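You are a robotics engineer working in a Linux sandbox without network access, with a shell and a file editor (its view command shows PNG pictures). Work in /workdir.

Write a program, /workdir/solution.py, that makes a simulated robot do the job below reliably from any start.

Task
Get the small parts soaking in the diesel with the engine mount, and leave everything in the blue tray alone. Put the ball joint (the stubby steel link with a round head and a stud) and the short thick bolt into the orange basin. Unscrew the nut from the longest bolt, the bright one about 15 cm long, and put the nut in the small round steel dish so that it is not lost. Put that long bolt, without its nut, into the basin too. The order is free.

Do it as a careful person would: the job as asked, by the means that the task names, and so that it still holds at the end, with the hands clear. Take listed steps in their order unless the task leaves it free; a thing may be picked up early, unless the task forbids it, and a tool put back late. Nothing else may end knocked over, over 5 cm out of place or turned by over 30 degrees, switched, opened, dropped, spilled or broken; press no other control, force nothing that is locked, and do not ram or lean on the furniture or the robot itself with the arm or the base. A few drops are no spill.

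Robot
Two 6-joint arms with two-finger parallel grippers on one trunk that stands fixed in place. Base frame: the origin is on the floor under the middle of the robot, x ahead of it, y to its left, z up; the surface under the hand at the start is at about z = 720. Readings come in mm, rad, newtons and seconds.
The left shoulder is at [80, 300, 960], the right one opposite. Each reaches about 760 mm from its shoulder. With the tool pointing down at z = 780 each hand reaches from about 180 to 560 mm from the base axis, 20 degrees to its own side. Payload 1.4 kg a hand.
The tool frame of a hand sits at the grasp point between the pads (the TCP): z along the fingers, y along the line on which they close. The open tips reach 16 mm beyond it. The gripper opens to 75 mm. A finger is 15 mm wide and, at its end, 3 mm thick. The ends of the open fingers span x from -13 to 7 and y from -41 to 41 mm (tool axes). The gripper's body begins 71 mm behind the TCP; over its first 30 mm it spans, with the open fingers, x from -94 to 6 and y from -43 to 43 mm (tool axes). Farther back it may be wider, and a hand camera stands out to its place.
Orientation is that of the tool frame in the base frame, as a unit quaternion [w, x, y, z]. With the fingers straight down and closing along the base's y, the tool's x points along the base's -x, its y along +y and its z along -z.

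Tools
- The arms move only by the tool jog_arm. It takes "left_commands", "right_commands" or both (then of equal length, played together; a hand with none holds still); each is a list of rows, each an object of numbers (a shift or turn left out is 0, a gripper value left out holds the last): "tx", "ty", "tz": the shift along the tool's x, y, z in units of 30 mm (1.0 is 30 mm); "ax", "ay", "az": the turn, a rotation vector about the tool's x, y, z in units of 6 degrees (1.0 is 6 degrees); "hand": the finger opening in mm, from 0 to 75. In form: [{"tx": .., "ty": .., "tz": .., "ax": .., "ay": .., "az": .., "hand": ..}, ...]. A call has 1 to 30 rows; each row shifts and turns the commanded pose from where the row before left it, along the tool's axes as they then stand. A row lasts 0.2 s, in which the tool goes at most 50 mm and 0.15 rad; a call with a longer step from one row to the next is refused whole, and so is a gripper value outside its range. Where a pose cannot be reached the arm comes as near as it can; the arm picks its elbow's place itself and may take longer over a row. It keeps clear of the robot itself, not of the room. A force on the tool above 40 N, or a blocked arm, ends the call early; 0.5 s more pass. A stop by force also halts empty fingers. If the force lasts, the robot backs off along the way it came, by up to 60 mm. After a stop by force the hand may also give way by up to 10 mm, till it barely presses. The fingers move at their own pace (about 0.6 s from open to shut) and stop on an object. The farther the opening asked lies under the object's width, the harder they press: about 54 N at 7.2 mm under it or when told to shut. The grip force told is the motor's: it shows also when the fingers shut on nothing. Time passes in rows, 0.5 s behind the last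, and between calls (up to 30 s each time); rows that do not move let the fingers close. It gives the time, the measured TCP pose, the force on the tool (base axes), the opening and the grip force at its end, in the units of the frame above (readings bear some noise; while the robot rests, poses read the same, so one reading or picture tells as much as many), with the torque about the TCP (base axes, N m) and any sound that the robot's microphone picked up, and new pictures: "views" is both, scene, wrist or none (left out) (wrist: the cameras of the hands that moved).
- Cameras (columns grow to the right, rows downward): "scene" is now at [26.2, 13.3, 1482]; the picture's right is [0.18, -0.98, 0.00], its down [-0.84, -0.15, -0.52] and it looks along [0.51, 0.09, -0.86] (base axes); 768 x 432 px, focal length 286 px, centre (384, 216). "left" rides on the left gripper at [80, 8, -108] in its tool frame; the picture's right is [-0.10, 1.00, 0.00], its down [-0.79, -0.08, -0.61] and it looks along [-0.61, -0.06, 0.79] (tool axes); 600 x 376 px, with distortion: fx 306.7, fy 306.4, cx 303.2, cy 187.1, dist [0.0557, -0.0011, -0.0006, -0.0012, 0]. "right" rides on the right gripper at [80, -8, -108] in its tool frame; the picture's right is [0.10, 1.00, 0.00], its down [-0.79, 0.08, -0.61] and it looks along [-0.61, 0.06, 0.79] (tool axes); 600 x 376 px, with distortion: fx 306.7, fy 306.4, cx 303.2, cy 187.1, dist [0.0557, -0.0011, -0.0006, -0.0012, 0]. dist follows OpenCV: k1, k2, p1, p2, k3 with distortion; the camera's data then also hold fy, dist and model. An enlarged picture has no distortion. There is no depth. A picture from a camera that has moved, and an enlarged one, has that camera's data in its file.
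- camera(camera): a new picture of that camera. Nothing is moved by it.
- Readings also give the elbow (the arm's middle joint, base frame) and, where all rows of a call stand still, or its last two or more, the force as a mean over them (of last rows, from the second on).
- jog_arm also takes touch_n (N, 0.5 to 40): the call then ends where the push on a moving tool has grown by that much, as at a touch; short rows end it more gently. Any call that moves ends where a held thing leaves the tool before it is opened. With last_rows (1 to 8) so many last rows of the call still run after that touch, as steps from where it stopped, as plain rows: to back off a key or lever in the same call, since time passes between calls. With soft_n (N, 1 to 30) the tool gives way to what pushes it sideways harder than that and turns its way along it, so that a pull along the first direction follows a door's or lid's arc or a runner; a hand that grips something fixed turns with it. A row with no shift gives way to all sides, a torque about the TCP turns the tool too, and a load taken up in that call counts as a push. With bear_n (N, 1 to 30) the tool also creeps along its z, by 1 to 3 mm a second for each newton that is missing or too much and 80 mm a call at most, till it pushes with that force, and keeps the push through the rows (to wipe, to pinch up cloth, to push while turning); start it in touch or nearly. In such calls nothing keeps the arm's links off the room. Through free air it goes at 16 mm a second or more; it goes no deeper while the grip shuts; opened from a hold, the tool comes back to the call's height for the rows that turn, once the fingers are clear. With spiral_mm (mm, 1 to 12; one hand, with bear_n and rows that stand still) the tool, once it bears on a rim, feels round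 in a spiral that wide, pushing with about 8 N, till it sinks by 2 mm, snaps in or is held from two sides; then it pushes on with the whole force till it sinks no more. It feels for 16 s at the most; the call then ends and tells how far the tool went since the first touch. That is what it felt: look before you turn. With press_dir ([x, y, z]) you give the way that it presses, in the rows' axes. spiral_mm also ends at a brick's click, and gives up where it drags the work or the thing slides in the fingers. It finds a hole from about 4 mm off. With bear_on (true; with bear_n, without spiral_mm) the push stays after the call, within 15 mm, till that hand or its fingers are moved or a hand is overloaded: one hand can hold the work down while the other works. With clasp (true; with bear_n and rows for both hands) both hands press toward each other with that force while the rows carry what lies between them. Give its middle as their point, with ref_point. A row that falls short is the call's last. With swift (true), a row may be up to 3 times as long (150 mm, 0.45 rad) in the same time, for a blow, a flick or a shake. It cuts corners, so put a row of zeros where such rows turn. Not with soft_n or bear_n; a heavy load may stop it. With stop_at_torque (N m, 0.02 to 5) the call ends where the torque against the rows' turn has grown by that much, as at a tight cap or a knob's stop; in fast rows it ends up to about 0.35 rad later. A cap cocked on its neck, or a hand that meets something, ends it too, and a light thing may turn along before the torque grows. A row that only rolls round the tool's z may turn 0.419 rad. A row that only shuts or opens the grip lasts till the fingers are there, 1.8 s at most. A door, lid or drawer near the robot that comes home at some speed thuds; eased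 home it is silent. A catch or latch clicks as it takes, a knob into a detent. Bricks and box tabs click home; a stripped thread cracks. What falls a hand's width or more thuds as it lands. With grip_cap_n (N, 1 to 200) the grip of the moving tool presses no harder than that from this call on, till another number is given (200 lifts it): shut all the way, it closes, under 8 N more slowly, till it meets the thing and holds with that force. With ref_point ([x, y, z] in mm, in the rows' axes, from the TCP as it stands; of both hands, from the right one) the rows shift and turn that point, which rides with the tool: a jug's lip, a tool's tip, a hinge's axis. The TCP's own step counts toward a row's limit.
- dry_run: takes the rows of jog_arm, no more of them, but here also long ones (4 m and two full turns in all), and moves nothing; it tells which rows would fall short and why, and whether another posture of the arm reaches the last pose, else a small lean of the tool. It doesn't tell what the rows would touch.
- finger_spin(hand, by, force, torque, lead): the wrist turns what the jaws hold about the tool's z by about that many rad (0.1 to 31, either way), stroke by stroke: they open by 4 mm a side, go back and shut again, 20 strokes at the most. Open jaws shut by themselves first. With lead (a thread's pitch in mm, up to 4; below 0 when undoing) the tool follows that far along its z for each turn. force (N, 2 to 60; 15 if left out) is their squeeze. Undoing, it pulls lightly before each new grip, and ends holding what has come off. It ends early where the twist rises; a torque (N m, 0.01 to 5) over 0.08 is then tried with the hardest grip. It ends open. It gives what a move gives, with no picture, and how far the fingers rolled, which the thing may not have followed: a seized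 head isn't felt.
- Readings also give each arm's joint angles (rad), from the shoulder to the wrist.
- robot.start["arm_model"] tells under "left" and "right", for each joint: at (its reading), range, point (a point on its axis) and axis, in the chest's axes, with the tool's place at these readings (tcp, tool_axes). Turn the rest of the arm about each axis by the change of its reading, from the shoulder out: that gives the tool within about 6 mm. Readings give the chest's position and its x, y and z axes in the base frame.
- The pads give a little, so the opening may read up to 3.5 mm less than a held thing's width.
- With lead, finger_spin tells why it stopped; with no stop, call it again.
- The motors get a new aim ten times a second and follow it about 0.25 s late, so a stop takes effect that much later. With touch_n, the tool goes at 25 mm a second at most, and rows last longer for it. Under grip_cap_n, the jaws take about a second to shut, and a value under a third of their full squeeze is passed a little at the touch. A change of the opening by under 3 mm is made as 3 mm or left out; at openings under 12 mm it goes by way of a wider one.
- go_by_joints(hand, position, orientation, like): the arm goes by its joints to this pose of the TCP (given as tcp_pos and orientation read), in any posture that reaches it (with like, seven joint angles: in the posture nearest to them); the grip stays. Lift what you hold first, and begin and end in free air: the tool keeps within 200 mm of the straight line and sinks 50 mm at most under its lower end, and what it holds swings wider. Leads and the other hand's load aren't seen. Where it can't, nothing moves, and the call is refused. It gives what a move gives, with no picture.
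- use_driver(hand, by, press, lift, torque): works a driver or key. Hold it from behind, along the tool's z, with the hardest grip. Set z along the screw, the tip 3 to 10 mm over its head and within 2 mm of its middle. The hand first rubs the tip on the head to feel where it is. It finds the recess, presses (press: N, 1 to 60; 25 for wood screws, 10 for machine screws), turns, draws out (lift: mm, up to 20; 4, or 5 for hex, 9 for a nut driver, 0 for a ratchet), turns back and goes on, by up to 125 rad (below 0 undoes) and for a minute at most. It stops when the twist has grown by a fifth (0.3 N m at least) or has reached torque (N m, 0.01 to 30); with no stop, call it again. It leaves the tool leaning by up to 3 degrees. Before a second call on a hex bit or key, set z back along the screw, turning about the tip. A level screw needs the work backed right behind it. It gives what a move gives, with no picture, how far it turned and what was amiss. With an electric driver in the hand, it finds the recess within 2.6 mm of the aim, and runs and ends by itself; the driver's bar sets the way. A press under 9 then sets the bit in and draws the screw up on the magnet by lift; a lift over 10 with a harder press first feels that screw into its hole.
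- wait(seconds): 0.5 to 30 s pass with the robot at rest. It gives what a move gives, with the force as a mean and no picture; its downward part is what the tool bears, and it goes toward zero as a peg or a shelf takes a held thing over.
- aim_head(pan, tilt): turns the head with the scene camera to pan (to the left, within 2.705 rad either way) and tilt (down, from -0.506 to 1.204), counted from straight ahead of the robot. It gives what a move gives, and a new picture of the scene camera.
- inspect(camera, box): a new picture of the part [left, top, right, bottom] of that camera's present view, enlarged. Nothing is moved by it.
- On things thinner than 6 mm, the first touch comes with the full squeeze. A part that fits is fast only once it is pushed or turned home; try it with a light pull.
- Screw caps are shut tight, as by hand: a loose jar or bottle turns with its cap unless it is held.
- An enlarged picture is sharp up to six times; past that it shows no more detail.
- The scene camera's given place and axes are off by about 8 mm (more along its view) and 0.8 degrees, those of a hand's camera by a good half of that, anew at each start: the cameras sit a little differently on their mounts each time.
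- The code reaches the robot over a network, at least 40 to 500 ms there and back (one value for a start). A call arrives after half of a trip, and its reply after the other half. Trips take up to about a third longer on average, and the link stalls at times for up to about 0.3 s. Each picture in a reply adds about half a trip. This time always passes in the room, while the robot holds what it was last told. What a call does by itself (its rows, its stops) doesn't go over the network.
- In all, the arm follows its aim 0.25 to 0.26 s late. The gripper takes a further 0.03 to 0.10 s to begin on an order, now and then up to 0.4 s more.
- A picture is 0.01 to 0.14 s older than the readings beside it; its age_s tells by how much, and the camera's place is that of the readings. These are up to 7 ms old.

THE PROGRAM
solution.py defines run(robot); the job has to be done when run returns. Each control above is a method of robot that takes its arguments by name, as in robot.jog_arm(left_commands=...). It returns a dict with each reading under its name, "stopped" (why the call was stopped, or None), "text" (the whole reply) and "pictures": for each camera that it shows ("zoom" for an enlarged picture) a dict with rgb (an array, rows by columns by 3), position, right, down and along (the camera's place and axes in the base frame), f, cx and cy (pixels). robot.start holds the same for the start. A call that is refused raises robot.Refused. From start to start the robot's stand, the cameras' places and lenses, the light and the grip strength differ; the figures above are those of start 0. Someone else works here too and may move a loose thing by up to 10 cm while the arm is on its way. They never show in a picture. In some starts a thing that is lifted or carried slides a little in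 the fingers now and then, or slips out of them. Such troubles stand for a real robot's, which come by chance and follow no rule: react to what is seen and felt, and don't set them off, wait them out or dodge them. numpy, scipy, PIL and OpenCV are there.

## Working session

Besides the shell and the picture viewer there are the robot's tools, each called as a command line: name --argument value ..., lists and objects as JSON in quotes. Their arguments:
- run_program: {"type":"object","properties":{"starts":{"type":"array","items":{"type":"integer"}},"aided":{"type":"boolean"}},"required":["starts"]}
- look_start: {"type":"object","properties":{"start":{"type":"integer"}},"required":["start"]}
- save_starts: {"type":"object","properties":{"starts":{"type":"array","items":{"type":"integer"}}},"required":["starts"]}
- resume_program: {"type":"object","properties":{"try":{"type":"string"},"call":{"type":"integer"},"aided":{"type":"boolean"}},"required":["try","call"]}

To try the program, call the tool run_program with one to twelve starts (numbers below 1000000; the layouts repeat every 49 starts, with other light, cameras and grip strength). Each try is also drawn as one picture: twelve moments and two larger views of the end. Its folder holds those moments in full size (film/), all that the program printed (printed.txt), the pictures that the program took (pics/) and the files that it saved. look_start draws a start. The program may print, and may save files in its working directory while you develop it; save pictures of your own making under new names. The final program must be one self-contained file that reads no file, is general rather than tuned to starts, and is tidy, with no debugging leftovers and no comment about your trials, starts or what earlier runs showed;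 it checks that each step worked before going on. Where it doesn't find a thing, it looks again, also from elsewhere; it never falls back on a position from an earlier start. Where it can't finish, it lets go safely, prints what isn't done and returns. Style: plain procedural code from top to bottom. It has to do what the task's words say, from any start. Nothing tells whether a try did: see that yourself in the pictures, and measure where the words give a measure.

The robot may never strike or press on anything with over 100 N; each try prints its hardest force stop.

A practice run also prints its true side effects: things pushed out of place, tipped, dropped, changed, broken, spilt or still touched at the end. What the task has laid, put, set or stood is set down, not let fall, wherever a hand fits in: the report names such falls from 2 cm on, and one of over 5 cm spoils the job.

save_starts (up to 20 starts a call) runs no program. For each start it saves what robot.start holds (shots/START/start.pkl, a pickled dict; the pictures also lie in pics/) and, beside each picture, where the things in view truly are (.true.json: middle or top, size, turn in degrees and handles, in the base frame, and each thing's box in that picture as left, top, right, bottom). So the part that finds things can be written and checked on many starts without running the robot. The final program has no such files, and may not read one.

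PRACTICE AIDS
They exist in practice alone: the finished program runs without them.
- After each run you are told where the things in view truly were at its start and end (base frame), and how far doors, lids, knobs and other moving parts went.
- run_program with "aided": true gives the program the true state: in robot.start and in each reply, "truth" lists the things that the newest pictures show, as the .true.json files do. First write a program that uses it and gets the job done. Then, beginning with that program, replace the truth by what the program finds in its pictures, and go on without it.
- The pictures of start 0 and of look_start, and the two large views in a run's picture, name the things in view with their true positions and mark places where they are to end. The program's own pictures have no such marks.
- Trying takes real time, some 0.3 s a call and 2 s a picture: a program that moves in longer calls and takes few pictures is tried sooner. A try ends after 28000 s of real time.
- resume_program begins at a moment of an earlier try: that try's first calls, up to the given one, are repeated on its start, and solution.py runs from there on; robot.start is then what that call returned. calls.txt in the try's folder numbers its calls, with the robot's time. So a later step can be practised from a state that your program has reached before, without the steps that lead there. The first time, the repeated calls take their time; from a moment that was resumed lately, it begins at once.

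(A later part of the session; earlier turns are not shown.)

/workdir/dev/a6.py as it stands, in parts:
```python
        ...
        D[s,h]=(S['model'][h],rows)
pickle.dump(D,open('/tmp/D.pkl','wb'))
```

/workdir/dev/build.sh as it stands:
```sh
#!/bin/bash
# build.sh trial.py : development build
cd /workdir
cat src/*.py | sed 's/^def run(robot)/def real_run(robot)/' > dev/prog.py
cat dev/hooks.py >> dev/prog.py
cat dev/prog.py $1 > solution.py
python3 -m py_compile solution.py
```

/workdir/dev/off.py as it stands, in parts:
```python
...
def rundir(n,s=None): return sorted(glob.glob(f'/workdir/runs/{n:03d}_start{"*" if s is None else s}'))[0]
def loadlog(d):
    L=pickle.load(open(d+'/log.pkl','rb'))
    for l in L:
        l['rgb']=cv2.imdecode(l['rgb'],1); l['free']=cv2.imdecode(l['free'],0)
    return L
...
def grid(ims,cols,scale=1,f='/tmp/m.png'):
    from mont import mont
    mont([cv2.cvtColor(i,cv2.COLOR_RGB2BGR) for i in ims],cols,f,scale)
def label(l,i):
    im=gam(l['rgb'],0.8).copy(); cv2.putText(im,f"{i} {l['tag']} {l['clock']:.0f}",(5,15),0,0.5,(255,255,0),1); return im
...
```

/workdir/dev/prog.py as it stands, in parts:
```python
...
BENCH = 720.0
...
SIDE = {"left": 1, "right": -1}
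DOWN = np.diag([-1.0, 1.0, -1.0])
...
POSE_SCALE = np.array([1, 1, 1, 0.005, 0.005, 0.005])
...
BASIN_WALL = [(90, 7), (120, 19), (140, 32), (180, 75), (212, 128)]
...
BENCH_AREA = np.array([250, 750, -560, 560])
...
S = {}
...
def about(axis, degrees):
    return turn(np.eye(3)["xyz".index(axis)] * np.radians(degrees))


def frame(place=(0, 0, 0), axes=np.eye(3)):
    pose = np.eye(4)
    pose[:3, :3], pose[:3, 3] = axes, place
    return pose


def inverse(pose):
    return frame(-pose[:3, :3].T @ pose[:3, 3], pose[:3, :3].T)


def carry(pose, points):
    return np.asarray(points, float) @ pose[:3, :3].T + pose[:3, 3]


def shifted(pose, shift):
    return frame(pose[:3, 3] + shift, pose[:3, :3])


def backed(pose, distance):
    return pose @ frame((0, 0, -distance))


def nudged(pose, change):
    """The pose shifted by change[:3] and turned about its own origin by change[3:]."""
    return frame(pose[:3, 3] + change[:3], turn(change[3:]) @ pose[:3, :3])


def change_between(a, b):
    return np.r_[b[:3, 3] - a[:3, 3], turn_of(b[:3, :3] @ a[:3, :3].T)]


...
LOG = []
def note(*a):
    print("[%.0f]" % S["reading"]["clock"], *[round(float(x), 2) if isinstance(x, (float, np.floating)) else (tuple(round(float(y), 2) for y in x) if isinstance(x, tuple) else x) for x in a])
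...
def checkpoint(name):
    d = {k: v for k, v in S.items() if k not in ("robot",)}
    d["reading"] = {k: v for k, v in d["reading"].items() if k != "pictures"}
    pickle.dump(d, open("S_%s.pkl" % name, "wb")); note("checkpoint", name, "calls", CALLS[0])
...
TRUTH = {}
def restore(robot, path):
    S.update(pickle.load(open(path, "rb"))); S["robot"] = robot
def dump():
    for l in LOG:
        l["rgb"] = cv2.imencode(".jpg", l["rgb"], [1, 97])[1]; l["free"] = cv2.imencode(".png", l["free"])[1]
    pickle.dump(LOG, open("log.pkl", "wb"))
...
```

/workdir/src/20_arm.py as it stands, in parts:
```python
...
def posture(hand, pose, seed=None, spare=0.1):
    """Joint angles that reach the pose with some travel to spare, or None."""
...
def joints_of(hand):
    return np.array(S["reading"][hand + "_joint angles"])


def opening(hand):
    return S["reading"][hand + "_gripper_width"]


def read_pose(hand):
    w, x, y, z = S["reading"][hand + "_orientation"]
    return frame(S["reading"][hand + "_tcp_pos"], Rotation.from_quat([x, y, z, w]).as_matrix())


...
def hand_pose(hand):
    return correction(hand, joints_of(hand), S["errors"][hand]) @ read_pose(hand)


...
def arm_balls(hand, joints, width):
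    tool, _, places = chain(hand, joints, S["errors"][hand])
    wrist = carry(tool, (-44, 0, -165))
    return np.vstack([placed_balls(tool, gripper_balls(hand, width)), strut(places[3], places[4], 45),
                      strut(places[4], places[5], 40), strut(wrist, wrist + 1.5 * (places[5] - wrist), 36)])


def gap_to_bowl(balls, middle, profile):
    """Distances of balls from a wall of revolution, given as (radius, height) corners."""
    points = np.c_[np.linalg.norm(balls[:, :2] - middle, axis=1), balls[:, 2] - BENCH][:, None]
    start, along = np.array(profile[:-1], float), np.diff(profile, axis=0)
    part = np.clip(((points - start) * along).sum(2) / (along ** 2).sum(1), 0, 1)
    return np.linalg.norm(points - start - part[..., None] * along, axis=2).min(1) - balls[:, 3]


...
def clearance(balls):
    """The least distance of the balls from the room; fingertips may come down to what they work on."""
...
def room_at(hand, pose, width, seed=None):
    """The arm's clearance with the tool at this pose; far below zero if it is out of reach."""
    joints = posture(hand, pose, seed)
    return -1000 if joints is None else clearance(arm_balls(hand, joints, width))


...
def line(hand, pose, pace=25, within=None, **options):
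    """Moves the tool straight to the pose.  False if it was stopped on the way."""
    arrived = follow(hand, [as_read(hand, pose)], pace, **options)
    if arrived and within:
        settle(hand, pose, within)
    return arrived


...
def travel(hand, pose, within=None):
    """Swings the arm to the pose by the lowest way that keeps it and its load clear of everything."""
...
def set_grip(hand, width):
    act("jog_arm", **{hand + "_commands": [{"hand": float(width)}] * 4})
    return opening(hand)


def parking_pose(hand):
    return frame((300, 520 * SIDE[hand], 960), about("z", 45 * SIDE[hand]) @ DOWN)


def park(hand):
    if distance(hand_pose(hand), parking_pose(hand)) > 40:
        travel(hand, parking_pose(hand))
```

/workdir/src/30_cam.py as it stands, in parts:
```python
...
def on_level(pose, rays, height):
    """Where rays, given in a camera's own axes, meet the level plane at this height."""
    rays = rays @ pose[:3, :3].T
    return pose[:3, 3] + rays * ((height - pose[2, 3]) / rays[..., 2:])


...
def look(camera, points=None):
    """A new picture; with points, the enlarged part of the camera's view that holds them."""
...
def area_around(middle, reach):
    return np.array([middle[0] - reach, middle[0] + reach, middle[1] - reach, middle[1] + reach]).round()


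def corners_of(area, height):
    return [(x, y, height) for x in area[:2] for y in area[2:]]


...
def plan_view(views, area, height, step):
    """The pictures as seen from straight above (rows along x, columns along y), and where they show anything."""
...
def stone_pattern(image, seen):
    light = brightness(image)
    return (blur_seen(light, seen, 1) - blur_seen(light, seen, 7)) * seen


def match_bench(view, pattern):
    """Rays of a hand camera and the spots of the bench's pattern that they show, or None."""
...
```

```bash
cd /workdir; cat > dev/t2.py <<'E'
def tr(*names):
    look("scene")
    for n in names:
        t=TRUTH.get(n)
        if t: note('   truth',n,t['centre'],'yaw',t.get('yaw'),'tilt',t.get('tilt'))
    TRUTH.clear()
def trial(robot):
    restore(robot,'/workdir/runs/009_start1/S_cal.pkl'); S['reading']=robot.wait(seconds=0.5)
    b=S['basin']=np.array([640,0.]); S['mount']=frame((b[0]+10,b[1]-20,720),about('z',30))
    P=frame((427,270,728),about('z',180))
    GL=frame((-42,0,10),np.diag([1,-1,-1]))
    g=P@GL
    set_grip('left',30)
    travel('left',backed(g,60),within=2); look('left')
    line('left',backed(g,8),within=1); line('left',g,pace=5,within=1)
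    note('at grasp',change_between(hand_pose('left'),g),S['reading']['left_wrist_force']); look('left')
    note('width',set_grip('left',0),S['reading']['left_gripper_force'],change_between(hand_pose('left'),g)); look('left')
    GL=inverse(P)@hand_pose('left')
    line('left',shifted(g,(10,0,25)),pace=10); tr('longest bolt','bolt nut')
    B=frame((b[0]-200,b[1]+290,825),about('z',135))
    line('left',B@GL,within=1); tr('longest bolt','bolt nut'); look('left')
    B=hand_pose('left')@inverse(GL); note('B',B[:3,3])
    GR=frame((-10,5,0),np.array([[-1,0,0],[0,0,-1],[0,-1,0]]).T)
    set_grip('right',34)
    travel('right',backed(B@GR,70),within=2); look('right'); look('scene',corners_of(area_around(B[:2,3],130),825))
    line('right',backed(B@GR,20),within=1); look('right'); look('left')
    line('right',B@GR,pace=8,within=1); look('right'); look('left')
    note('at grasp',change_between(hand_pose('right'),B@GR),S['reading']['right_wrist_force'],S['reading']['left_wrist_force'])
    note('width',set_grip('right',0),change_between(hand_pose('right'),B@GR),S['reading']['right_wrist_force'],S['reading']['left_wrist_force']); look('right')
    GR=inverse(B)@hand_pose('right')
    set_grip('left',30); line('left',backed(hand_pose('left'),70)); tr('longest bolt','bolt nut')
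    look('right'); note('width',opening('right'))
    park('left')
    B=frame((b[0]-200,b[1]+280,835),about('z',145)@about('y',20-90))
    line('right',B@GR,within=1); tr('longest bolt','bolt nut'); look('right'); look('scene',corners_of(area_around(B[:2,3],130),825))
    B=hand_pose('right')@inverse(GR); note('B',B[:3,3],'nut',carry(B,(49,0,0)))
    S['GR']=GR
    checkpoint('held')
E
dev/build.sh dev/t2.py
```

```text
(no output)
```

resume_program --try "009_start1" --call 48 --aided true

```text
start 1: the program ran to its end; ended at 163 s after 54 calls; force stops 0; side effects: long bolt is still touched; picture: runs/010_start1/film.png
truly, at the start (base frame, mm): ball joint middle [456.0, -253.0, 730.0], turned -90.0 degrees; wash basin middle [640.0, 0.0, 789.0], turned -90.0 degrees; thick short bolt middle [389.0, -170.0, 727.0], turned -90.0 degrees; longest bolt middle [427.0, 270.0, 728.0], turned -90.0 degrees; bolt nut middle [378.0, 270.0, 728.0], turned -90.0 degrees; ball stud middle [479.0, -284.0, 732.0], turned to -0.0 degrees (shut 0.0, open 22.0); steel parts dish middle [670.0, 320.0, 741.0], turned -90.0 degrees; wash rag middle [599.0, -91.0, 733.0], its own corners [[570.0, -119.0, 750.0], [632.0, -120.0, 740.0], [629.0, -61.0, 724.0], [568.0, -60.0, 729.0]], 96% lying open; emery paper middle [578.0, 27.0, 734.0], its own corners [[570.0, -2.0, 724.0], [609.0, 30.0, 724.0], [583.0, 57.0, 724.0], [545.0, 24.0, 730.0]], 83% lying open; engine mount middle [687.0, 3.0, 793.0], turned 120.0 degrees
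truly, at the end (base frame, mm): ball joint middle [456.0, -253.0, 730.0], turned -90.0 degrees; wash basin middle [640.0, 0.0, 789.0], turned -90.0 degrees; thick short bolt middle [389.0, -170.0, 727.0], turned -90.0 degrees; longest bolt middle [452.0, 270.0, 826.0], turned -126.0 degrees; bolt nut middle [438.0, 280.0, 871.0], turned -126.0 degrees; steel parts dish middle [670.0, 320.0, 741.0], turned -90.0 degrees; emery paper middle [577.0, 26.0, 734.0], its own corners [[570.0, -3.0, 724.0], [608.0, 30.0, 724.0], [583.0, 56.0, 724.0], [545.0, 24.0, 730.0]], 84% lying open; engine mount middle [687.0, 3.0, 793.0], turned 120.0 degrees; wash rag middle [599.0, -91.0, 733.0], its own corners [[571.0, -119.0, 750.0], [632.0, -121.0, 740.0], [629.0, -61.0, 724.0], [568.0, -60.0, 729.0]], 97% lying open; mount bracket middle [650.0, 696.0, 745.0], turned -90.0 degrees
truly, parts that move: ball stud turns from 0 (shut) to 22 (open) degrees: -0 at the start, -0 to -0 on the way, -0 at the end
[108] at grasp [-0.    0.42  0.15  0.    0.   -0.  ] [-1.7, 0.2, 1.0]
[110] width 8.4 56.4 [ 0.02  0.52  0.33  0.    0.   -0.  ]
[112]    truth longest bolt [436.0, 270.0, 748.0] yaw -90.0 tilt 90
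[112]    truth bolt nut [388.0, 270.0, 749.0] yaw -90.0 tilt 90
[118]    truth longest bolt [440.0, 290.0, 825.0] yaw -134.0 tilt 90
[118]    truth bolt nut [406.0, 324.0, 825.0] yaw -134.0 tilt 90
[118] B [440.15 289.39 825.11]
[146] at grasp [-0.12 -0.76  0.73  0.01 -0.    0.  ] [-0.6, 1.2, 1.0] [3.6, -0.9, -2.6]
[148] width 8.4 [-0.03 -0.57 -9.86 -0.04  0.02  0.  ] [-0.6, 1.3, 0.5] [4.6, -0.9, -0.7]
[151]    truth longest bolt [440.0, 289.0, 813.0] yaw -135.0 tilt 92
[151]    truth bolt nut [405.0, 323.0, 811.0] yaw -135.0 tilt 92
[151] width 8.4
[163]    truth longest bolt [452.0, 270.0, 826.0] yaw -126.0 tilt 20
[163]    truth bolt nut [438.0, 280.0, 871.0] yaw -126.0 tilt 20
[163] B [440.72 278.92 832.12] nut [427.16 288.38 878.26]
[163] checkpoint held calls 54
real 126 cpu 1
```

```bash
cd /workdir; cat > dev/lv.py <<'E'
from off import *
L=loadlog(rundir(int(sys.argv[1].split('_')[0]),sys.argv[1].split('_')[1] if '_' in sys.argv[1] else None))
if len(sys.argv)==2: print([(i,l['tag'],l['camera'],round(l['clock'])) for i,l in enumerate(L)])
else:
    idx=[int(x) for x in sys.argv[2].split(',')]
    grid([cv2.resize(label(L[i],i),(600,376)) for i in idx],int(sys.argv[3]) if len(sys.argv)>3 else 3,float(sys.argv[4]) if len(sys.argv)>4 else 1)
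E
python3 dev/lv.py 10; python3 dev/lv.py 10 0,2,5,6,7,9,10,12,16 3; cat runs/010_start1/calls.txt | tail -56 | cut -c1-150 | awk 'NR%4==0'
```

```text
[(0, 'trial', 'left', 101), (1, 'trial', 'left', 108), (2, 'trial', 'left', 110), (3, 'tr', 'scene', 112), (4, 'tr', 'scene', 118), (5, 'trial', 'left', 118), (6, 'trial', 'right', 133), (7, 'trial', 'scene', 133), (8, 'trial', 'right', 141), (9, 'trial', 'left', 141), (10, 'trial', 'right', 146), (11, 'trial', 'left', 146), (12, 'trial', 'right', 148), (13, 'tr', 'scene', 151), (14, 'trial', 'right', 151), (15, 'tr', 'scene', 163), (16, 'trial', 'right', 163), (17, 'trial', 'scene', 163)]
50 95.0 s jog_arm
54 101.6 s camera
58 106.8 s jog_arm
62 110.0 s camera
66 115.8 s jog_arm
70 118.7 s camera
74 132.9 s camera
78 137.3 s jog_arm
82 141.2 s camera
86 145.6 s jog_arm
90 147.8 s camera
94 151.5 s camera
98 161.4 s jog_arm
102 163.2 s inspect
```

View /tmp/m.png

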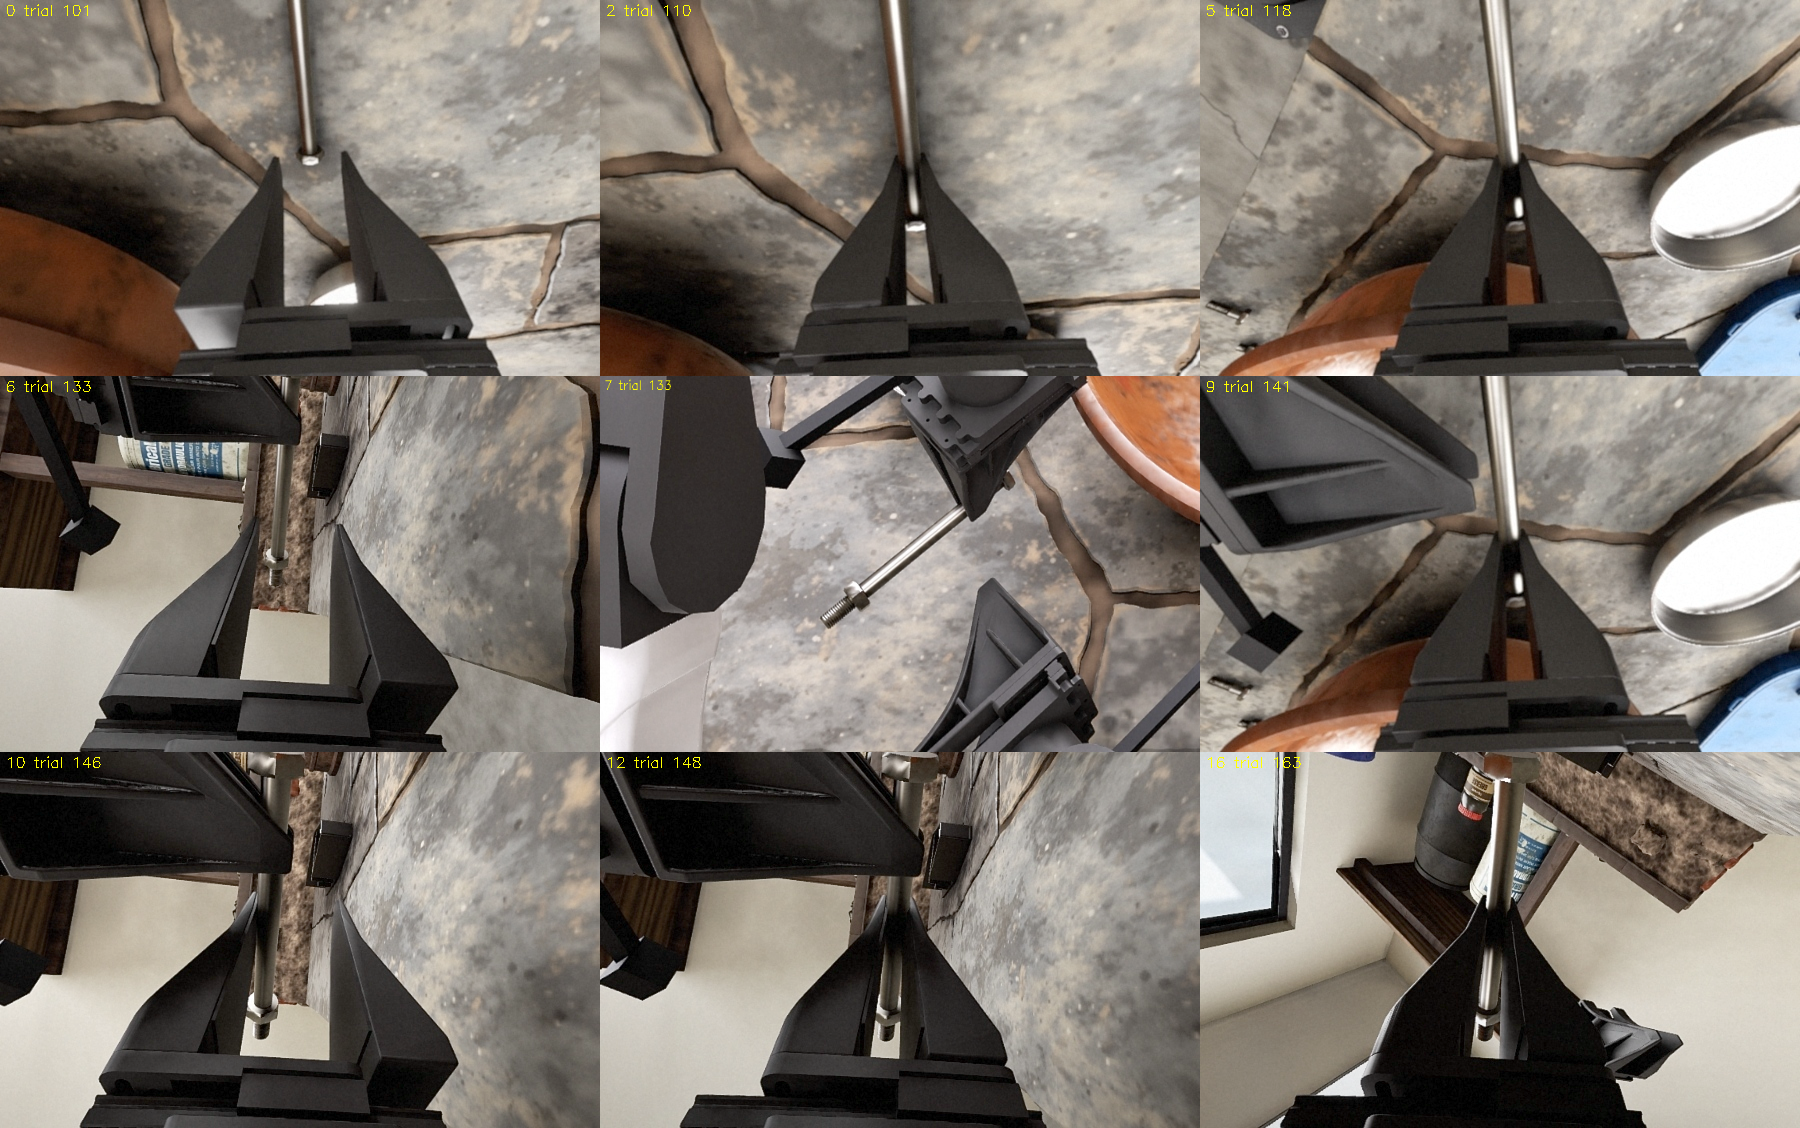

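```bash
cd /workdir; cat > dev/t3.py <<'E'
def trial(robot):
    r=robot.wait(seconds=0.5)
    import glob
    for f in glob.glob('/workdir/runs/009_start*/S_cal.pkl'):
        d=pickle.load(open(f,'rb'))
        if np.allclose(d['model']['left']['at'],pickle.load(open('/workdir/shots/%s/start.pkl'%f.split('start')[1].split('/')[0],'rb'))['arm_model']['left']['at']) and np.allclose(d['reading']['left_joint angles']+d['reading']['right_joint angles'],r['left_joint angles']+r['right_joint angles'],atol=0.004): break
    print(f); restore(robot,f); S['reading']=r
    b=S['basin']=S['dish']-[30,320]; S['mount']=frame((b[0]+10,b[1]-20,720),about('z',30))
    rows=[]
    for hand,heads in (('right',(-12,55)),('left',(5,))):
        set_grip(hand,75)
        for hd in heads:
          for roll in (-90,90):
            for tilt in ((-20,0,15,30,45,65,85) if roll<0 else (85,60,30,0)):
                if hd==55 and tilt<45: continue
                for d,z in itertools.product(np.array([0,40,-40,80,120])+370+230*np.sin(np.radians(tilt)),(850,890)):
                    pose=frame(np.array([80,300*SIDE[hand],z])+about('z',hd)[:,0]*d,about('z',hd)@about('y',-tilt)@about('z',roll*SIDE[hand]*-1)@DOWN)
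                    if room_at(hand,pose,75)>20: break
                else: continue
                try: travel(hand,pose)
                except RuntimeError as e: print(e); continue
                v=look(hand); rows.append((hand,hd,roll,tilt,joints_of(hand),read_pose(hand),len(LOG)-1))
        park(hand)
    S['rows']=rows; checkpoint('sag')
E
dev/build.sh dev/t3.py
```

```text
(no output)
```

resume_program --try "009_start1" --call 48 --aided true

```text
start 1: the program ran to its end; ended at 240 s after 62 calls; force stops 0; side effects: basin was pushed out of place; picture: runs/011_start1/film.png
truly, at the start (base frame, mm): ball joint middle [456.0, -253.0, 730.0], turned -90.0 degrees; wash basin middle [640.0, 0.0, 789.0], turned -90.0 degrees; thick short bolt middle [389.0, -170.0, 727.0], turned -90.0 degrees; longest bolt middle [427.0, 270.0, 728.0], turned -90.0 degrees; bolt nut middle [378.0, 270.0, 728.0], turned -90.0 degrees; ball stud middle [479.0, -284.0, 732.0], turned to -0.0 degrees (shut 0.0, open 22.0); steel parts dish middle [670.0, 320.0, 741.0], turned -90.0 degrees; wash rag middle [599.0, -91.0, 733.0], its own corners [[570.0, -119.0, 750.0], [632.0, -120.0, 740.0], [629.0, -61.0, 724.0], [568.0, -60.0, 729.0]], 96% lying open; emery paper middle [578.0, 27.0, 734.0], its own corners [[570.0, -2.0, 724.0], [609.0, 30.0, 724.0], [583.0, 57.0, 724.0], [545.0, 24.0, 730.0]], 83% lying open; engine mount middle [687.0, 3.0, 793.0], turned 120.0 degrees
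truly, at the end (base frame, mm): ball joint middle [456.0, -253.0, 730.0], turned -90.0 degrees; wash basin middle [726.0, -42.0, 789.0], turned -51.0 degrees; thick short bolt middle [389.0, -170.0, 727.0], turned -90.0 degrees; longest bolt middle [427.0, 270.0, 728.0], turned -90.0 degrees; bolt nut middle [378.0, 270.0, 728.0], turned -90.0 degrees; ball stud middle [479.0, -284.0, 732.0], turned to -0.0 degrees (shut 0.0, open 22.0); mount bracket middle [650.0, 696.0, 745.0], turned -90.0 degrees
truly, parts that move: ball stud turns from 0 (shut) to 22 (open) degrees: -0 at the start, -0 to -0 on the way, -0 at the end
/workdir/runs/009_start1/S_cal.pkl
[240] checkpoint sag calls 62
real 297 cpu 3
```

resume_program --try "009_start3" --call 48 --aided true

```text
start 3: the program ran to its end; ended at 269 s after 64 calls; force stops 0; side effects: none; picture: runs/012_start3/film.png
truly, at the start (base frame, mm): ball joint middle [506.0, -303.0, 730.0], turned -90.0 degrees; wash basin middle [690.0, -50.0, 789.0], turned -90.0 degrees; thick short bolt middle [439.0, -220.0, 727.0], turned -90.0 degrees; longest bolt middle [477.0, 220.0, 728.0], turned -90.0 degrees; bolt nut middle [428.0, 220.0, 728.0], turned -90.0 degrees; ball stud middle [529.0, -334.0, 732.0], turned to -0.0 degrees (shut 0.0, open 22.0); wash rag middle [649.0, -141.0, 733.0], its own corners [[620.0, -169.0, 750.0], [682.0, -170.0, 740.0], [679.0, -111.0, 724.0], [618.0, -110.0, 729.0]], 96% lying open; steel parts dish middle [720.0, 270.0, 741.0], turned -90.0 degrees; emery paper middle [628.0, -23.0, 734.0], its own corners [[620.0, -52.0, 724.0], [659.0, -20.0, 724.0], [633.0, 7.0, 724.0], [595.0, -26.0, 730.0]], 83% lying open; engine mount middle [737.0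, -47.0, 793.0], turned 120.0 degrees
truly, at the end (base frame, mm): ball joint middle [506.0, -303.0, 730.0], turned -90.0 degrees; wash basin middle [690.0, -50.0, 789.0], turned -90.0 degrees; thick short bolt middle [439.0, -220.0, 727.0], turned -90.0 degrees; longest bolt middle [477.0, 220.0, 728.0], turned -90.0 degrees; ball stud middle [529.0, -334.0, 732.0], turned to -0.0 degrees (shut 0.0, open 22.0); bolt nut middle [428.0, 220.0, 728.0], turned -90.0 degrees
truly, parts that move: ball stud turns from 0 (shut) to 22 (open) degrees: -0 at the start, -0 to -0 on the way, -0 at the end
/workdir/runs/009_start3/S_cal.pkl
[269] checkpoint sag calls 64
real 204 cpu 2
```

View /workdir/runs/011_start1/film.png

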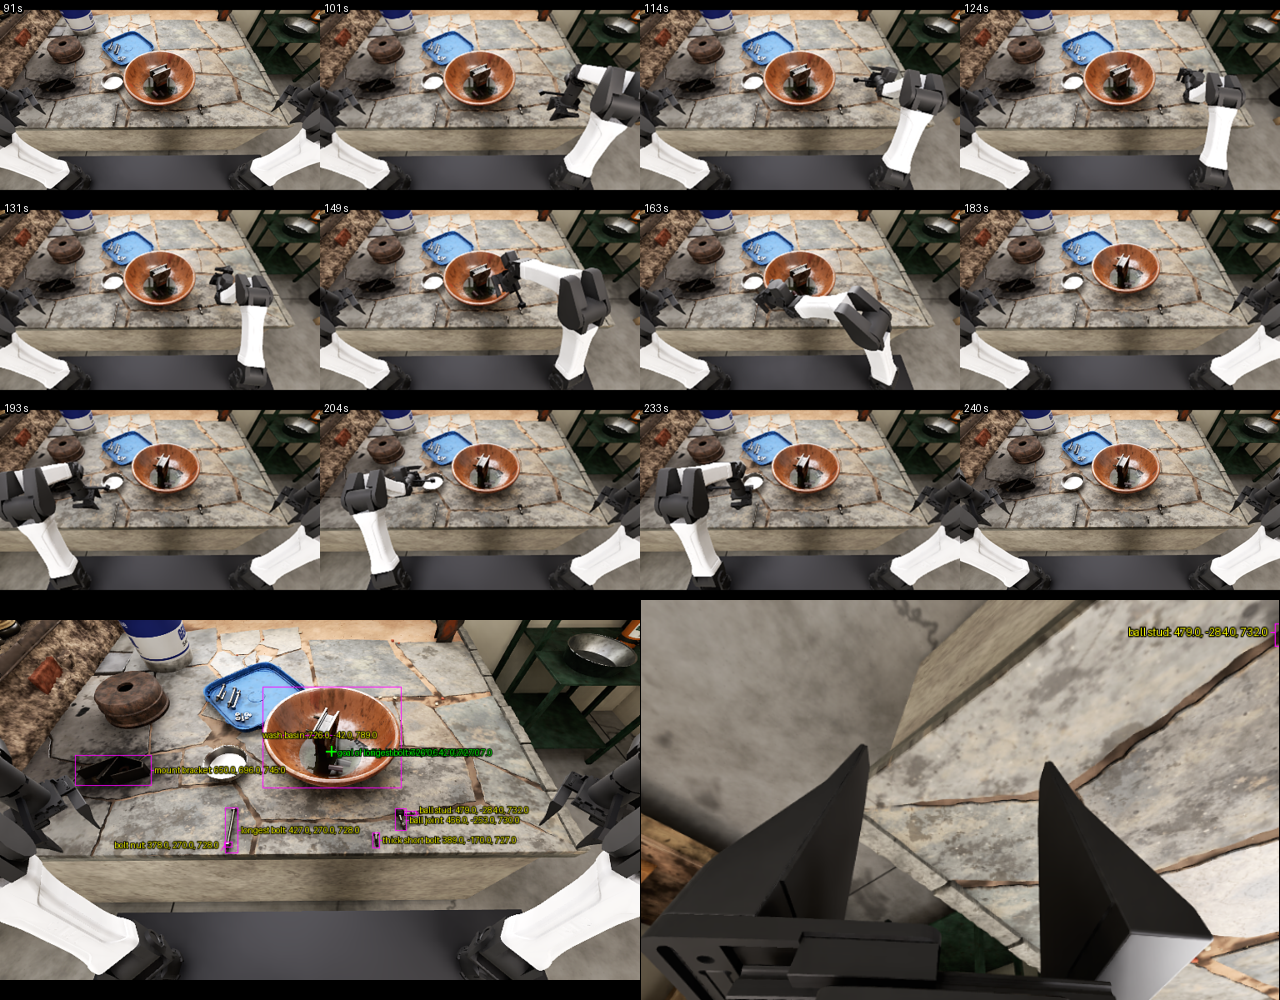

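```bash
cd /workdir; cat > /tmp/x.py <<'E'
import sys; sys.path.insert(0,'/workdir/dev')
from off import *
d=rundir(11); S.update(pickle.load(open(d+'/S_sag.pkl','rb'))); L=loadlog(d)
for h,hd,roll,tilt,q,rd,i in S['rows']:
    b=arm_balls(h,q,75)
    print(i,h,hd,roll,tilt,round(L[i]['clock']),rd[:3,3].round(),q.round(2),round(clearance(b)))
E
python3 /tmp/x.py
```

```text
0 right -12 -90 -20 101 [ 366. -358.  852.] [-0.3   0.61  0.    1.61  1.3   1.62  1.47] 133
1 right -12 -90 0 103 [ 437. -375.  839.] [-0.3   0.6   0.    1.61  0.99  1.6   1.47] 139
2 right -12 -90 15 105 [ 498. -389.  839.] [-0.3   0.6   0.    1.63  0.7   1.58  1.48] 131
3 right -12 -90 30 108 [ 556. -400.  846.] [-0.29  0.61  0.    1.69  0.36  1.56  1.49] 128
4 right -12 -90 45 110 [ 604. -411.  844.] [-0.29  0.68  0.    1.74 -0.03  1.54  1.5 ] 114
5 right -12 -90 65 114 [ 652. -420.  844.] [-0.29  0.84  0.    1.78 -0.58  1.52  1.53] 95
6 right -12 -90 85 117 [ 672. -424.  837.] [-0.28  1.08  0.    1.74 -1.11  1.52  1.56] 78
7 right -12 90 85 130 [ 670. -425.  837.] [-0.1   1.09  0.    1.73 -1.11  1.7  -1.56] 77
8 right -12 90 60 134 [ 640. -418.  833.] [-0.09  0.83  0.    1.77 -0.46  1.7  -1.52] 95
9 right -12 90 30 138 [ 552. -401.  835.] [-0.09  0.64  0.    1.69  0.34  1.65 -1.48] 114
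10 right -12 90 0 142 [ 439. -377.  840.] [-0.08  0.6   0.    1.61  0.98  1.6  -1.45] 118
11 right 55 -90 45 155 [393. 132. 884.] [0.81 0.58 0.   1.73 0.09 1.49 1.45] 38
12 right 55 90 85 170 [432. 188. 877.] [ 1.01  0.94  0.    1.84 -1.07  1.64 -1.57] 34
13 right 55 90 60 173 [414. 162. 831.] [ 1.01  0.8   0.    1.84 -0.5   1.64 -1.56] 34
14 left 5 -90 -20 191 [375. 325. 856.] [-0.19  0.64  0.    1.55  1.35  1.63  1.51] 137
15 left 5 -90 0 193 [446. 331. 842.] [-0.18  0.63  0.    1.55  1.05  1.6   1.52] 126
16 left 5 -90 15 196 [508. 338. 840.] [-0.18  0.63  0.    1.58  0.76  1.58  1.52] 97
17 left 5 -90 30 198 [568. 343. 844.] [-0.18  0.64  0.    1.64  0.41  1.56  1.53] 88
18 left 5 -90 45 201 [617. 348. 842.] [-0.17  0.7   0.    1.7   0.03  1.55  1.55] 57
19 left 5 -90 65 204 [668. 353. 839.] [-0.17  0.86  0.    1.73 -0.52  1.53  1.57] 51
20 left 5 -90 85 207 [691. 355. 834.] [-0.17  1.1   0.    1.69 -1.04  1.52  1.6 ] 29
21 left 5 90 85 222 [688. 355. 830.] [ 0.02  1.1   0.    1.68 -1.05  1.71 -1.52] 29
22 left 5 90 60 226 [652. 353. 826.] [ 0.02  0.85  0.    1.72 -0.39  1.7  -1.48] 43
23 left 5 90 30 230 [560. 345. 833.] [ 0.03  0.66  0.    1.63  0.42  1.66 -1.44] 72
24 left 5 90 0 234 [444. 336. 844.] [ 0.03  0.63  0.    1.55  1.05  1.6  -1.41] 81
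```

```bash
cd /workdir; cat > /tmp/x.py <<'E'
import sys; sys.path.insert(0,'/workdir/dev')
from off import *
d=rundir(11); S.update(pickle.load(open(d+'/S_sag.pkl','rb'))); L=loadlog(d)
h,hd,roll,tilt,q,rd,i=S['rows'][13]
S['reading']['right_joint angles']=q
def fo(hand,poses,pace):
    qq=q
    for p in poses:
        e=S['errors'][hand]; S['errors'][hand]=np.zeros(10); qq=posture(hand,p,qq,0.0); S['errors'][hand]=e
        b=arm_balls(hand,qq,75); g=gap_to_bowl(b,S['basin'],BASIN_WALL); k=g.argmin()
        print(p[:3,3].round(),qq.round(2),round(clearance(b)),round(g.min()),b[k].round())
    return True
prog.follow=fo
park('right') if 0 else travel('right',parking_pose('right'))
E
python3 /tmp/x.py | head -40
cat > dev/a8.py <<'E'
from off import *
D=[]
for n in (11,12):
    d=rundir(n); S.update(pickle.load(open(d+'/S_sag.pkl','rb'))); L=loadlog(d)
    pat=stone_pattern(*plan_view(S['tiles'],BENCH_AREA,BENCH,1))
    for h,hd,roll,tilt,q,rd,i in S['rows']:
        v=L[i]; m=match_bench(v,pat)
        if m is None: print(n,h,hd,roll,tilt,None); continue
        f=least_squares(lambda d:np.r_[(on_level(nudged(v['pose'],d),m[0],BENCH)-m[1]).ravel(),d/POSE_SCALE/100],np.zeros(6),x_scale=POSE_SCALE)
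        T=nudged(v['pose'],f.x)@inverse(S['eye'][h]); c=change_between(v['hands'][h],T); Rz=about('z',hd)
        print(n,h,hd,roll,tilt,len(m[0]),(c[:3]@Rz).round(1),np.degrees(c[3:]@Rz).round(1))
        D.append((n,h,q,rd,T,m,S['model'][h],S['errors'][h],S['eye'][h]))
pickle.dump(D,open('/tmp/D.pkl','wb'))
E
python3 dev/a8.py
```

```text
[415. 163. 847.] [ 1.01  0.76  0.    1.83 -0.46  1.63 -1.56] 49 53 [424.  36. 923.  22.]
[415. 164. 862.] [ 1.01  0.72  0.    1.82 -0.41  1.63 -1.56] 64 68 [396. 147. 838.   6.]
[415. 164. 878.] [ 1.01  0.68  0.    1.81 -0.36  1.63 -1.56] 64 67 [403. 155. 850.   4.]
[415. 163. 894.] [ 1.01  0.64  0.    1.8  -0.31  1.63 -1.56] 68 69 [403. 155. 866.   4.]
[414. 162. 910.] [ 1.01  0.6   0.    1.79 -0.26  1.63 -1.56] 75 75 [402. 154. 882.   4.]
[438. 137. 906.] [ 0.95  0.6   0.    1.78 -0.21  1.63 -1.5 ] 49 46 [423. 129. 878.   4.]
[460. 109. 902.] [ 0.89  0.59  0.    1.77 -0.15  1.63 -1.45] 30 24 [442. 103. 875.   4.]
[479.  81. 899.] [ 0.83  0.58  0.    1.76 -0.1   1.63 -1.39] 23 22 [453.  83. 873.   4.]
[496.  51. 896.] [ 0.77  0.58  0.    1.74 -0.04  1.63 -1.33] 26 29 [449.  60. 881.   6.]
[511.  21. 893.] [ 0.71  0.57  0.    1.73  0.01  1.63 -1.28] 33 37 [445.  39. 891.   8.]
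[523. -10. 891.] [ 0.65  0.56  0.    1.72  0.07  1.63 -1.22] 38 42 [451. -29. 898.  12.]
[533. -41. 889.] [ 0.59  0.56  0.    1.7   0.13  1.62 -1.17] 41 45 [459. -54. 899.  12.]
[540. -73. 888.] [ 0.53  0.55  0.    1.69  0.18  1.62 -1.11] 41 45 [475. -76. 894.  11.]
[ 545. -105.  887.] [ 0.47  0.54  0.    1.68  0.24  1.62 -1.06] 38 42 [ 489. -100.  888.    9.]
[ 547. -136.  886.] [ 0.41  0.54  0.    1.67  0.29  1.62 -1.  ] 31 35 [ 501. -126.  881.    7.]
[ 547. -167.  886.] [ 0.35  0.53  0.    1.65  0.35  1.62 -0.95] 24 22 [ 518. -152.  866.    4.]
[ 545. -197.  886.] [ 0.29  0.52  0.    1.64  0.41  1.62 -0.89] 28 16 [ 517. -179.  867.    4.]
[ 541. -227.  887.] [ 0.23  0.52  0.    1.63  0.46  1.62 -0.83] 39 27 [ 518. -197.  873.    4.]
[ 535. -255.  888.] [ 0.17  0.51  0.    1.62  0.52  1.61 -0.78] 49 47 [ 514. -224.  875.    4.]
[ 527. -283.  890.] [ 0.11  0.5   0.    1.6   0.57  1.61 -0.72] 65 68 [ 509. -236.  896.    6.]
[ 517. -309.  892.] [ 0.05  0.49  0.    1.59  0.63  1.61 -0.67] 85 89 [ 505. -255.  909.    7.]
[ 506. -334.  895.] [-0.01  0.49  0.    1.58  0.68  1.61 -0.61] 107 111 [ 502. -274.  922.    8.]
[ 493. -358.  898.] [-0.07  0.48  0.    1.56  0.74  1.61 -0.56] 129 133 [ 500. -294.  936.   10.]
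[ 479. -380.  902.] [-0.12  0.47  0.    1.55  0.8   1.61 -0.5 ] 151 155 [ 498. -314.  949.   11.]
[ 464. -401.  906.] [-0.18  0.47  0.    1.54  0.85  1.61 -0.45] 174 178 [ 496. -334.  963.   12.]
[ 447. -420.  910.] [-0.24  0.46  0.    1.53  0.91  1.6  -0.39] 198 202 [ 488. -359.  968.   12.]
[ 430. -437.  915.] [-0.3   0.45  0.    1.51  0.96  1.6  -0.33] 211 226 [ 480. -384.  973.   12.]
[ 413. -453.  920.] [-0.36  0.45  0.    1.5   1.02  1.6  -0.28] 217 251 [ 470. -407.  977.   12.]
[ 395. -467.  926.] [-0.42  0.44  0.    1.49  1.07  1.6  -0.22] 224 275 [ 451. -431.  973.   11.]
[ 376. -480.  932.] [-0.48  0.43  0.    1.48  1.13  1.6  -0.17] 230 299 [ 431. -451.  969.   10.]
[ 357. -490.  938.] [-0.54  0.43  0.    1.46  1.19  1.6  -0.11] 237 322 [ 403. -467.  958.    7.]
[ 339. -500.  945.] [-0.6   0.42  0.    1.45  1.24  1.59 -0.06] 244 342 [ 361. -467.  961.    7.]
[ 320. -508.  952.] [-0.66  0.41  0.    1.44  1.3   1.59 -0.  ] 251 361 [ 346. -479.  968.    7.]
[ 301. -514.  959.] [-0.72  0.4   0.    1.42  1.35  1.59  0.05] 258 379 [ 329. -490.  964.    6.]
11 right -12 -90 -20 40 [ 3.8 -0.1 -1.1] [-0.5 -0.2 -0.3]
11 right -12 -90 0 41 [ 0.3 -2.  -0.5] [ 0.2 -0.2 -0.2]
11 right -12 -90 15 43 [-0.7 -2.2 -0.8] [ 0.  -0.1 -0.2]
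11 right -12 -90 30 49 [-1.4 -2.5 -0.4] [ 0.1  0.2 -0.3]
11 right -12 -90 45 52 [-1.4 -2.5 -1.6] [-0.   0.2 -0.2]
11 right -12 -90 65 43 [-1.6 -2.3 -2.3] [ 0.1  0.3 -0.2]
11 right -12 -90 85 None
11 right -12 90 85 None
11 right -12 90 60 31 [-1.5 -1.8 -2.8] [0.  0.5 0. ]
11 right -12 90 30 59 [-1.7 -1.5 -1. ] [-0.   0.3 -0.1]
11 right -12 90 0 51 [-0.  -1.  -0.4] [ 0.1 -0.1 -0.1]
11 right 55 -90 45 45 [-2.9 -3.8 -6.3] [-0.6  0.5 -0.1]
11 right 55 90 85 None
11 right 55 90 60 44 [-2.8 -1.7 -7.9] [-1.7  1.  -0.1]
11 left 5 -90 -20 58 [ 2.6  1.2 -0.1] [-0.1 -0.5  0.4]
11 left 5 -90 0 53 [0.5 1.5 0.3] [0.1 0.1 0.2]
11 left 5 -90 15 41 [ 0.7  1.3 -1. ] [0.3 0.5 0.3]
11 left 5 -90 30 40 [-1.   1.1 -0.8] [0.3 0.4 0.3]
11 left 5 -90 45 43 [-0.7  0.8 -0.4] [0.2 0.6 0.3]
11 left 5 -90 65 None
11 left 5 -90 85 None
11 left 5 90 85 None
11 left 5 90 60 None
11 left 5 90 30 44 [-1.2  1.  -1.2] [0.1 0.3 0.1]
11 left 5 90 0 51 [ 0.2  1.3 -0.3] [ 0.1 -0.1  0.2]
12 right -12 -90 -20 43 [ 2.7 -2.4 -0.4] [-0.2 -0.6 -0.1]
12 right -12 -90 0 53 [ 0.8 -1.9 -0.1] [-0.3  0.1 -0.2]
12 right -12 -90 15 44 [-0.1 -2.4 -0.1] [-0.   0.1 -0.3]
12 right -12 -90 30 59 [-0.8 -2.3 -0.3] [-0.1  0.1 -0.4]
12 right -12 -90 45 46 [-0.9 -2.2 -0.5] [ 0.1  0.3 -0.4]
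12 right -12 -90 65 33 [-1.  -1.8 -2.3] [ 0.2  0.2 -0.3]
12 right -12 -90 85 None
12 right -12 90 85 25 [-0.8 -2.  -3.5] [0.4 0.8 0.1]
12 right -12 90 60 43 [-1.3 -1.2 -2.9] [ 0.2  0.6 -0.2]
12 right -12 90 30 43 [-1.4 -1.1 -1.1] [-0.   0.2 -0.3]
12 right -12 90 0 53 [ 0.5 -0.9  0.5] [ 0.  -0.  -0.2]
12 right 55 -90 45 40 [-2.  -0.3 -2.3] [-0.6  0.6 -0.3]
12 right 55 -90 65 44 [-2.5 -0.5 -4.6] [-0.6  0.4 -0.3]
12 right 55 -90 85 None
12 right 55 90 85 None
12 right 55 90 60 32 [-1.9  0.  -4.6] [-0.6  0.8 -0.2]
12 left 5 -90 -20 30 [ 2.3  1.1 -0.5] [-0.3 -0.7  0.3]
12 left 5 -90 0 60 [0.3 1.2 0.4] [-0.1 -0.2  0.2]
12 left 5 -90 15 46 [-0.6  1.6  0. ] [-0.1 -0.   0.2]
12 left 5 -90 30 53 [-1.3  1.7 -0.5] [-0.  -0.   0.1]
12 left 5 -90 45 49 [-2.   1.5 -0.7] [0.2 0.1 0.2]
12 left 5 -90 65 53 [-3.1  0.5  0.8] [0.1 0.5 0.4]
12 left 5 -90 85 None
12 left 5 90 85 None
12 left 5 90 60 40 [-4.2 -1.4 -2.1] [ 1.1 -0.6  1.1]
12 left 5 90 30 46 [-1.7  1.8 -0.5] [-0.1  0.1  0.1]
12 left 5 90 0 46 [0.8 1.9 0.3] [-0.1 -0.1  0.1]
```

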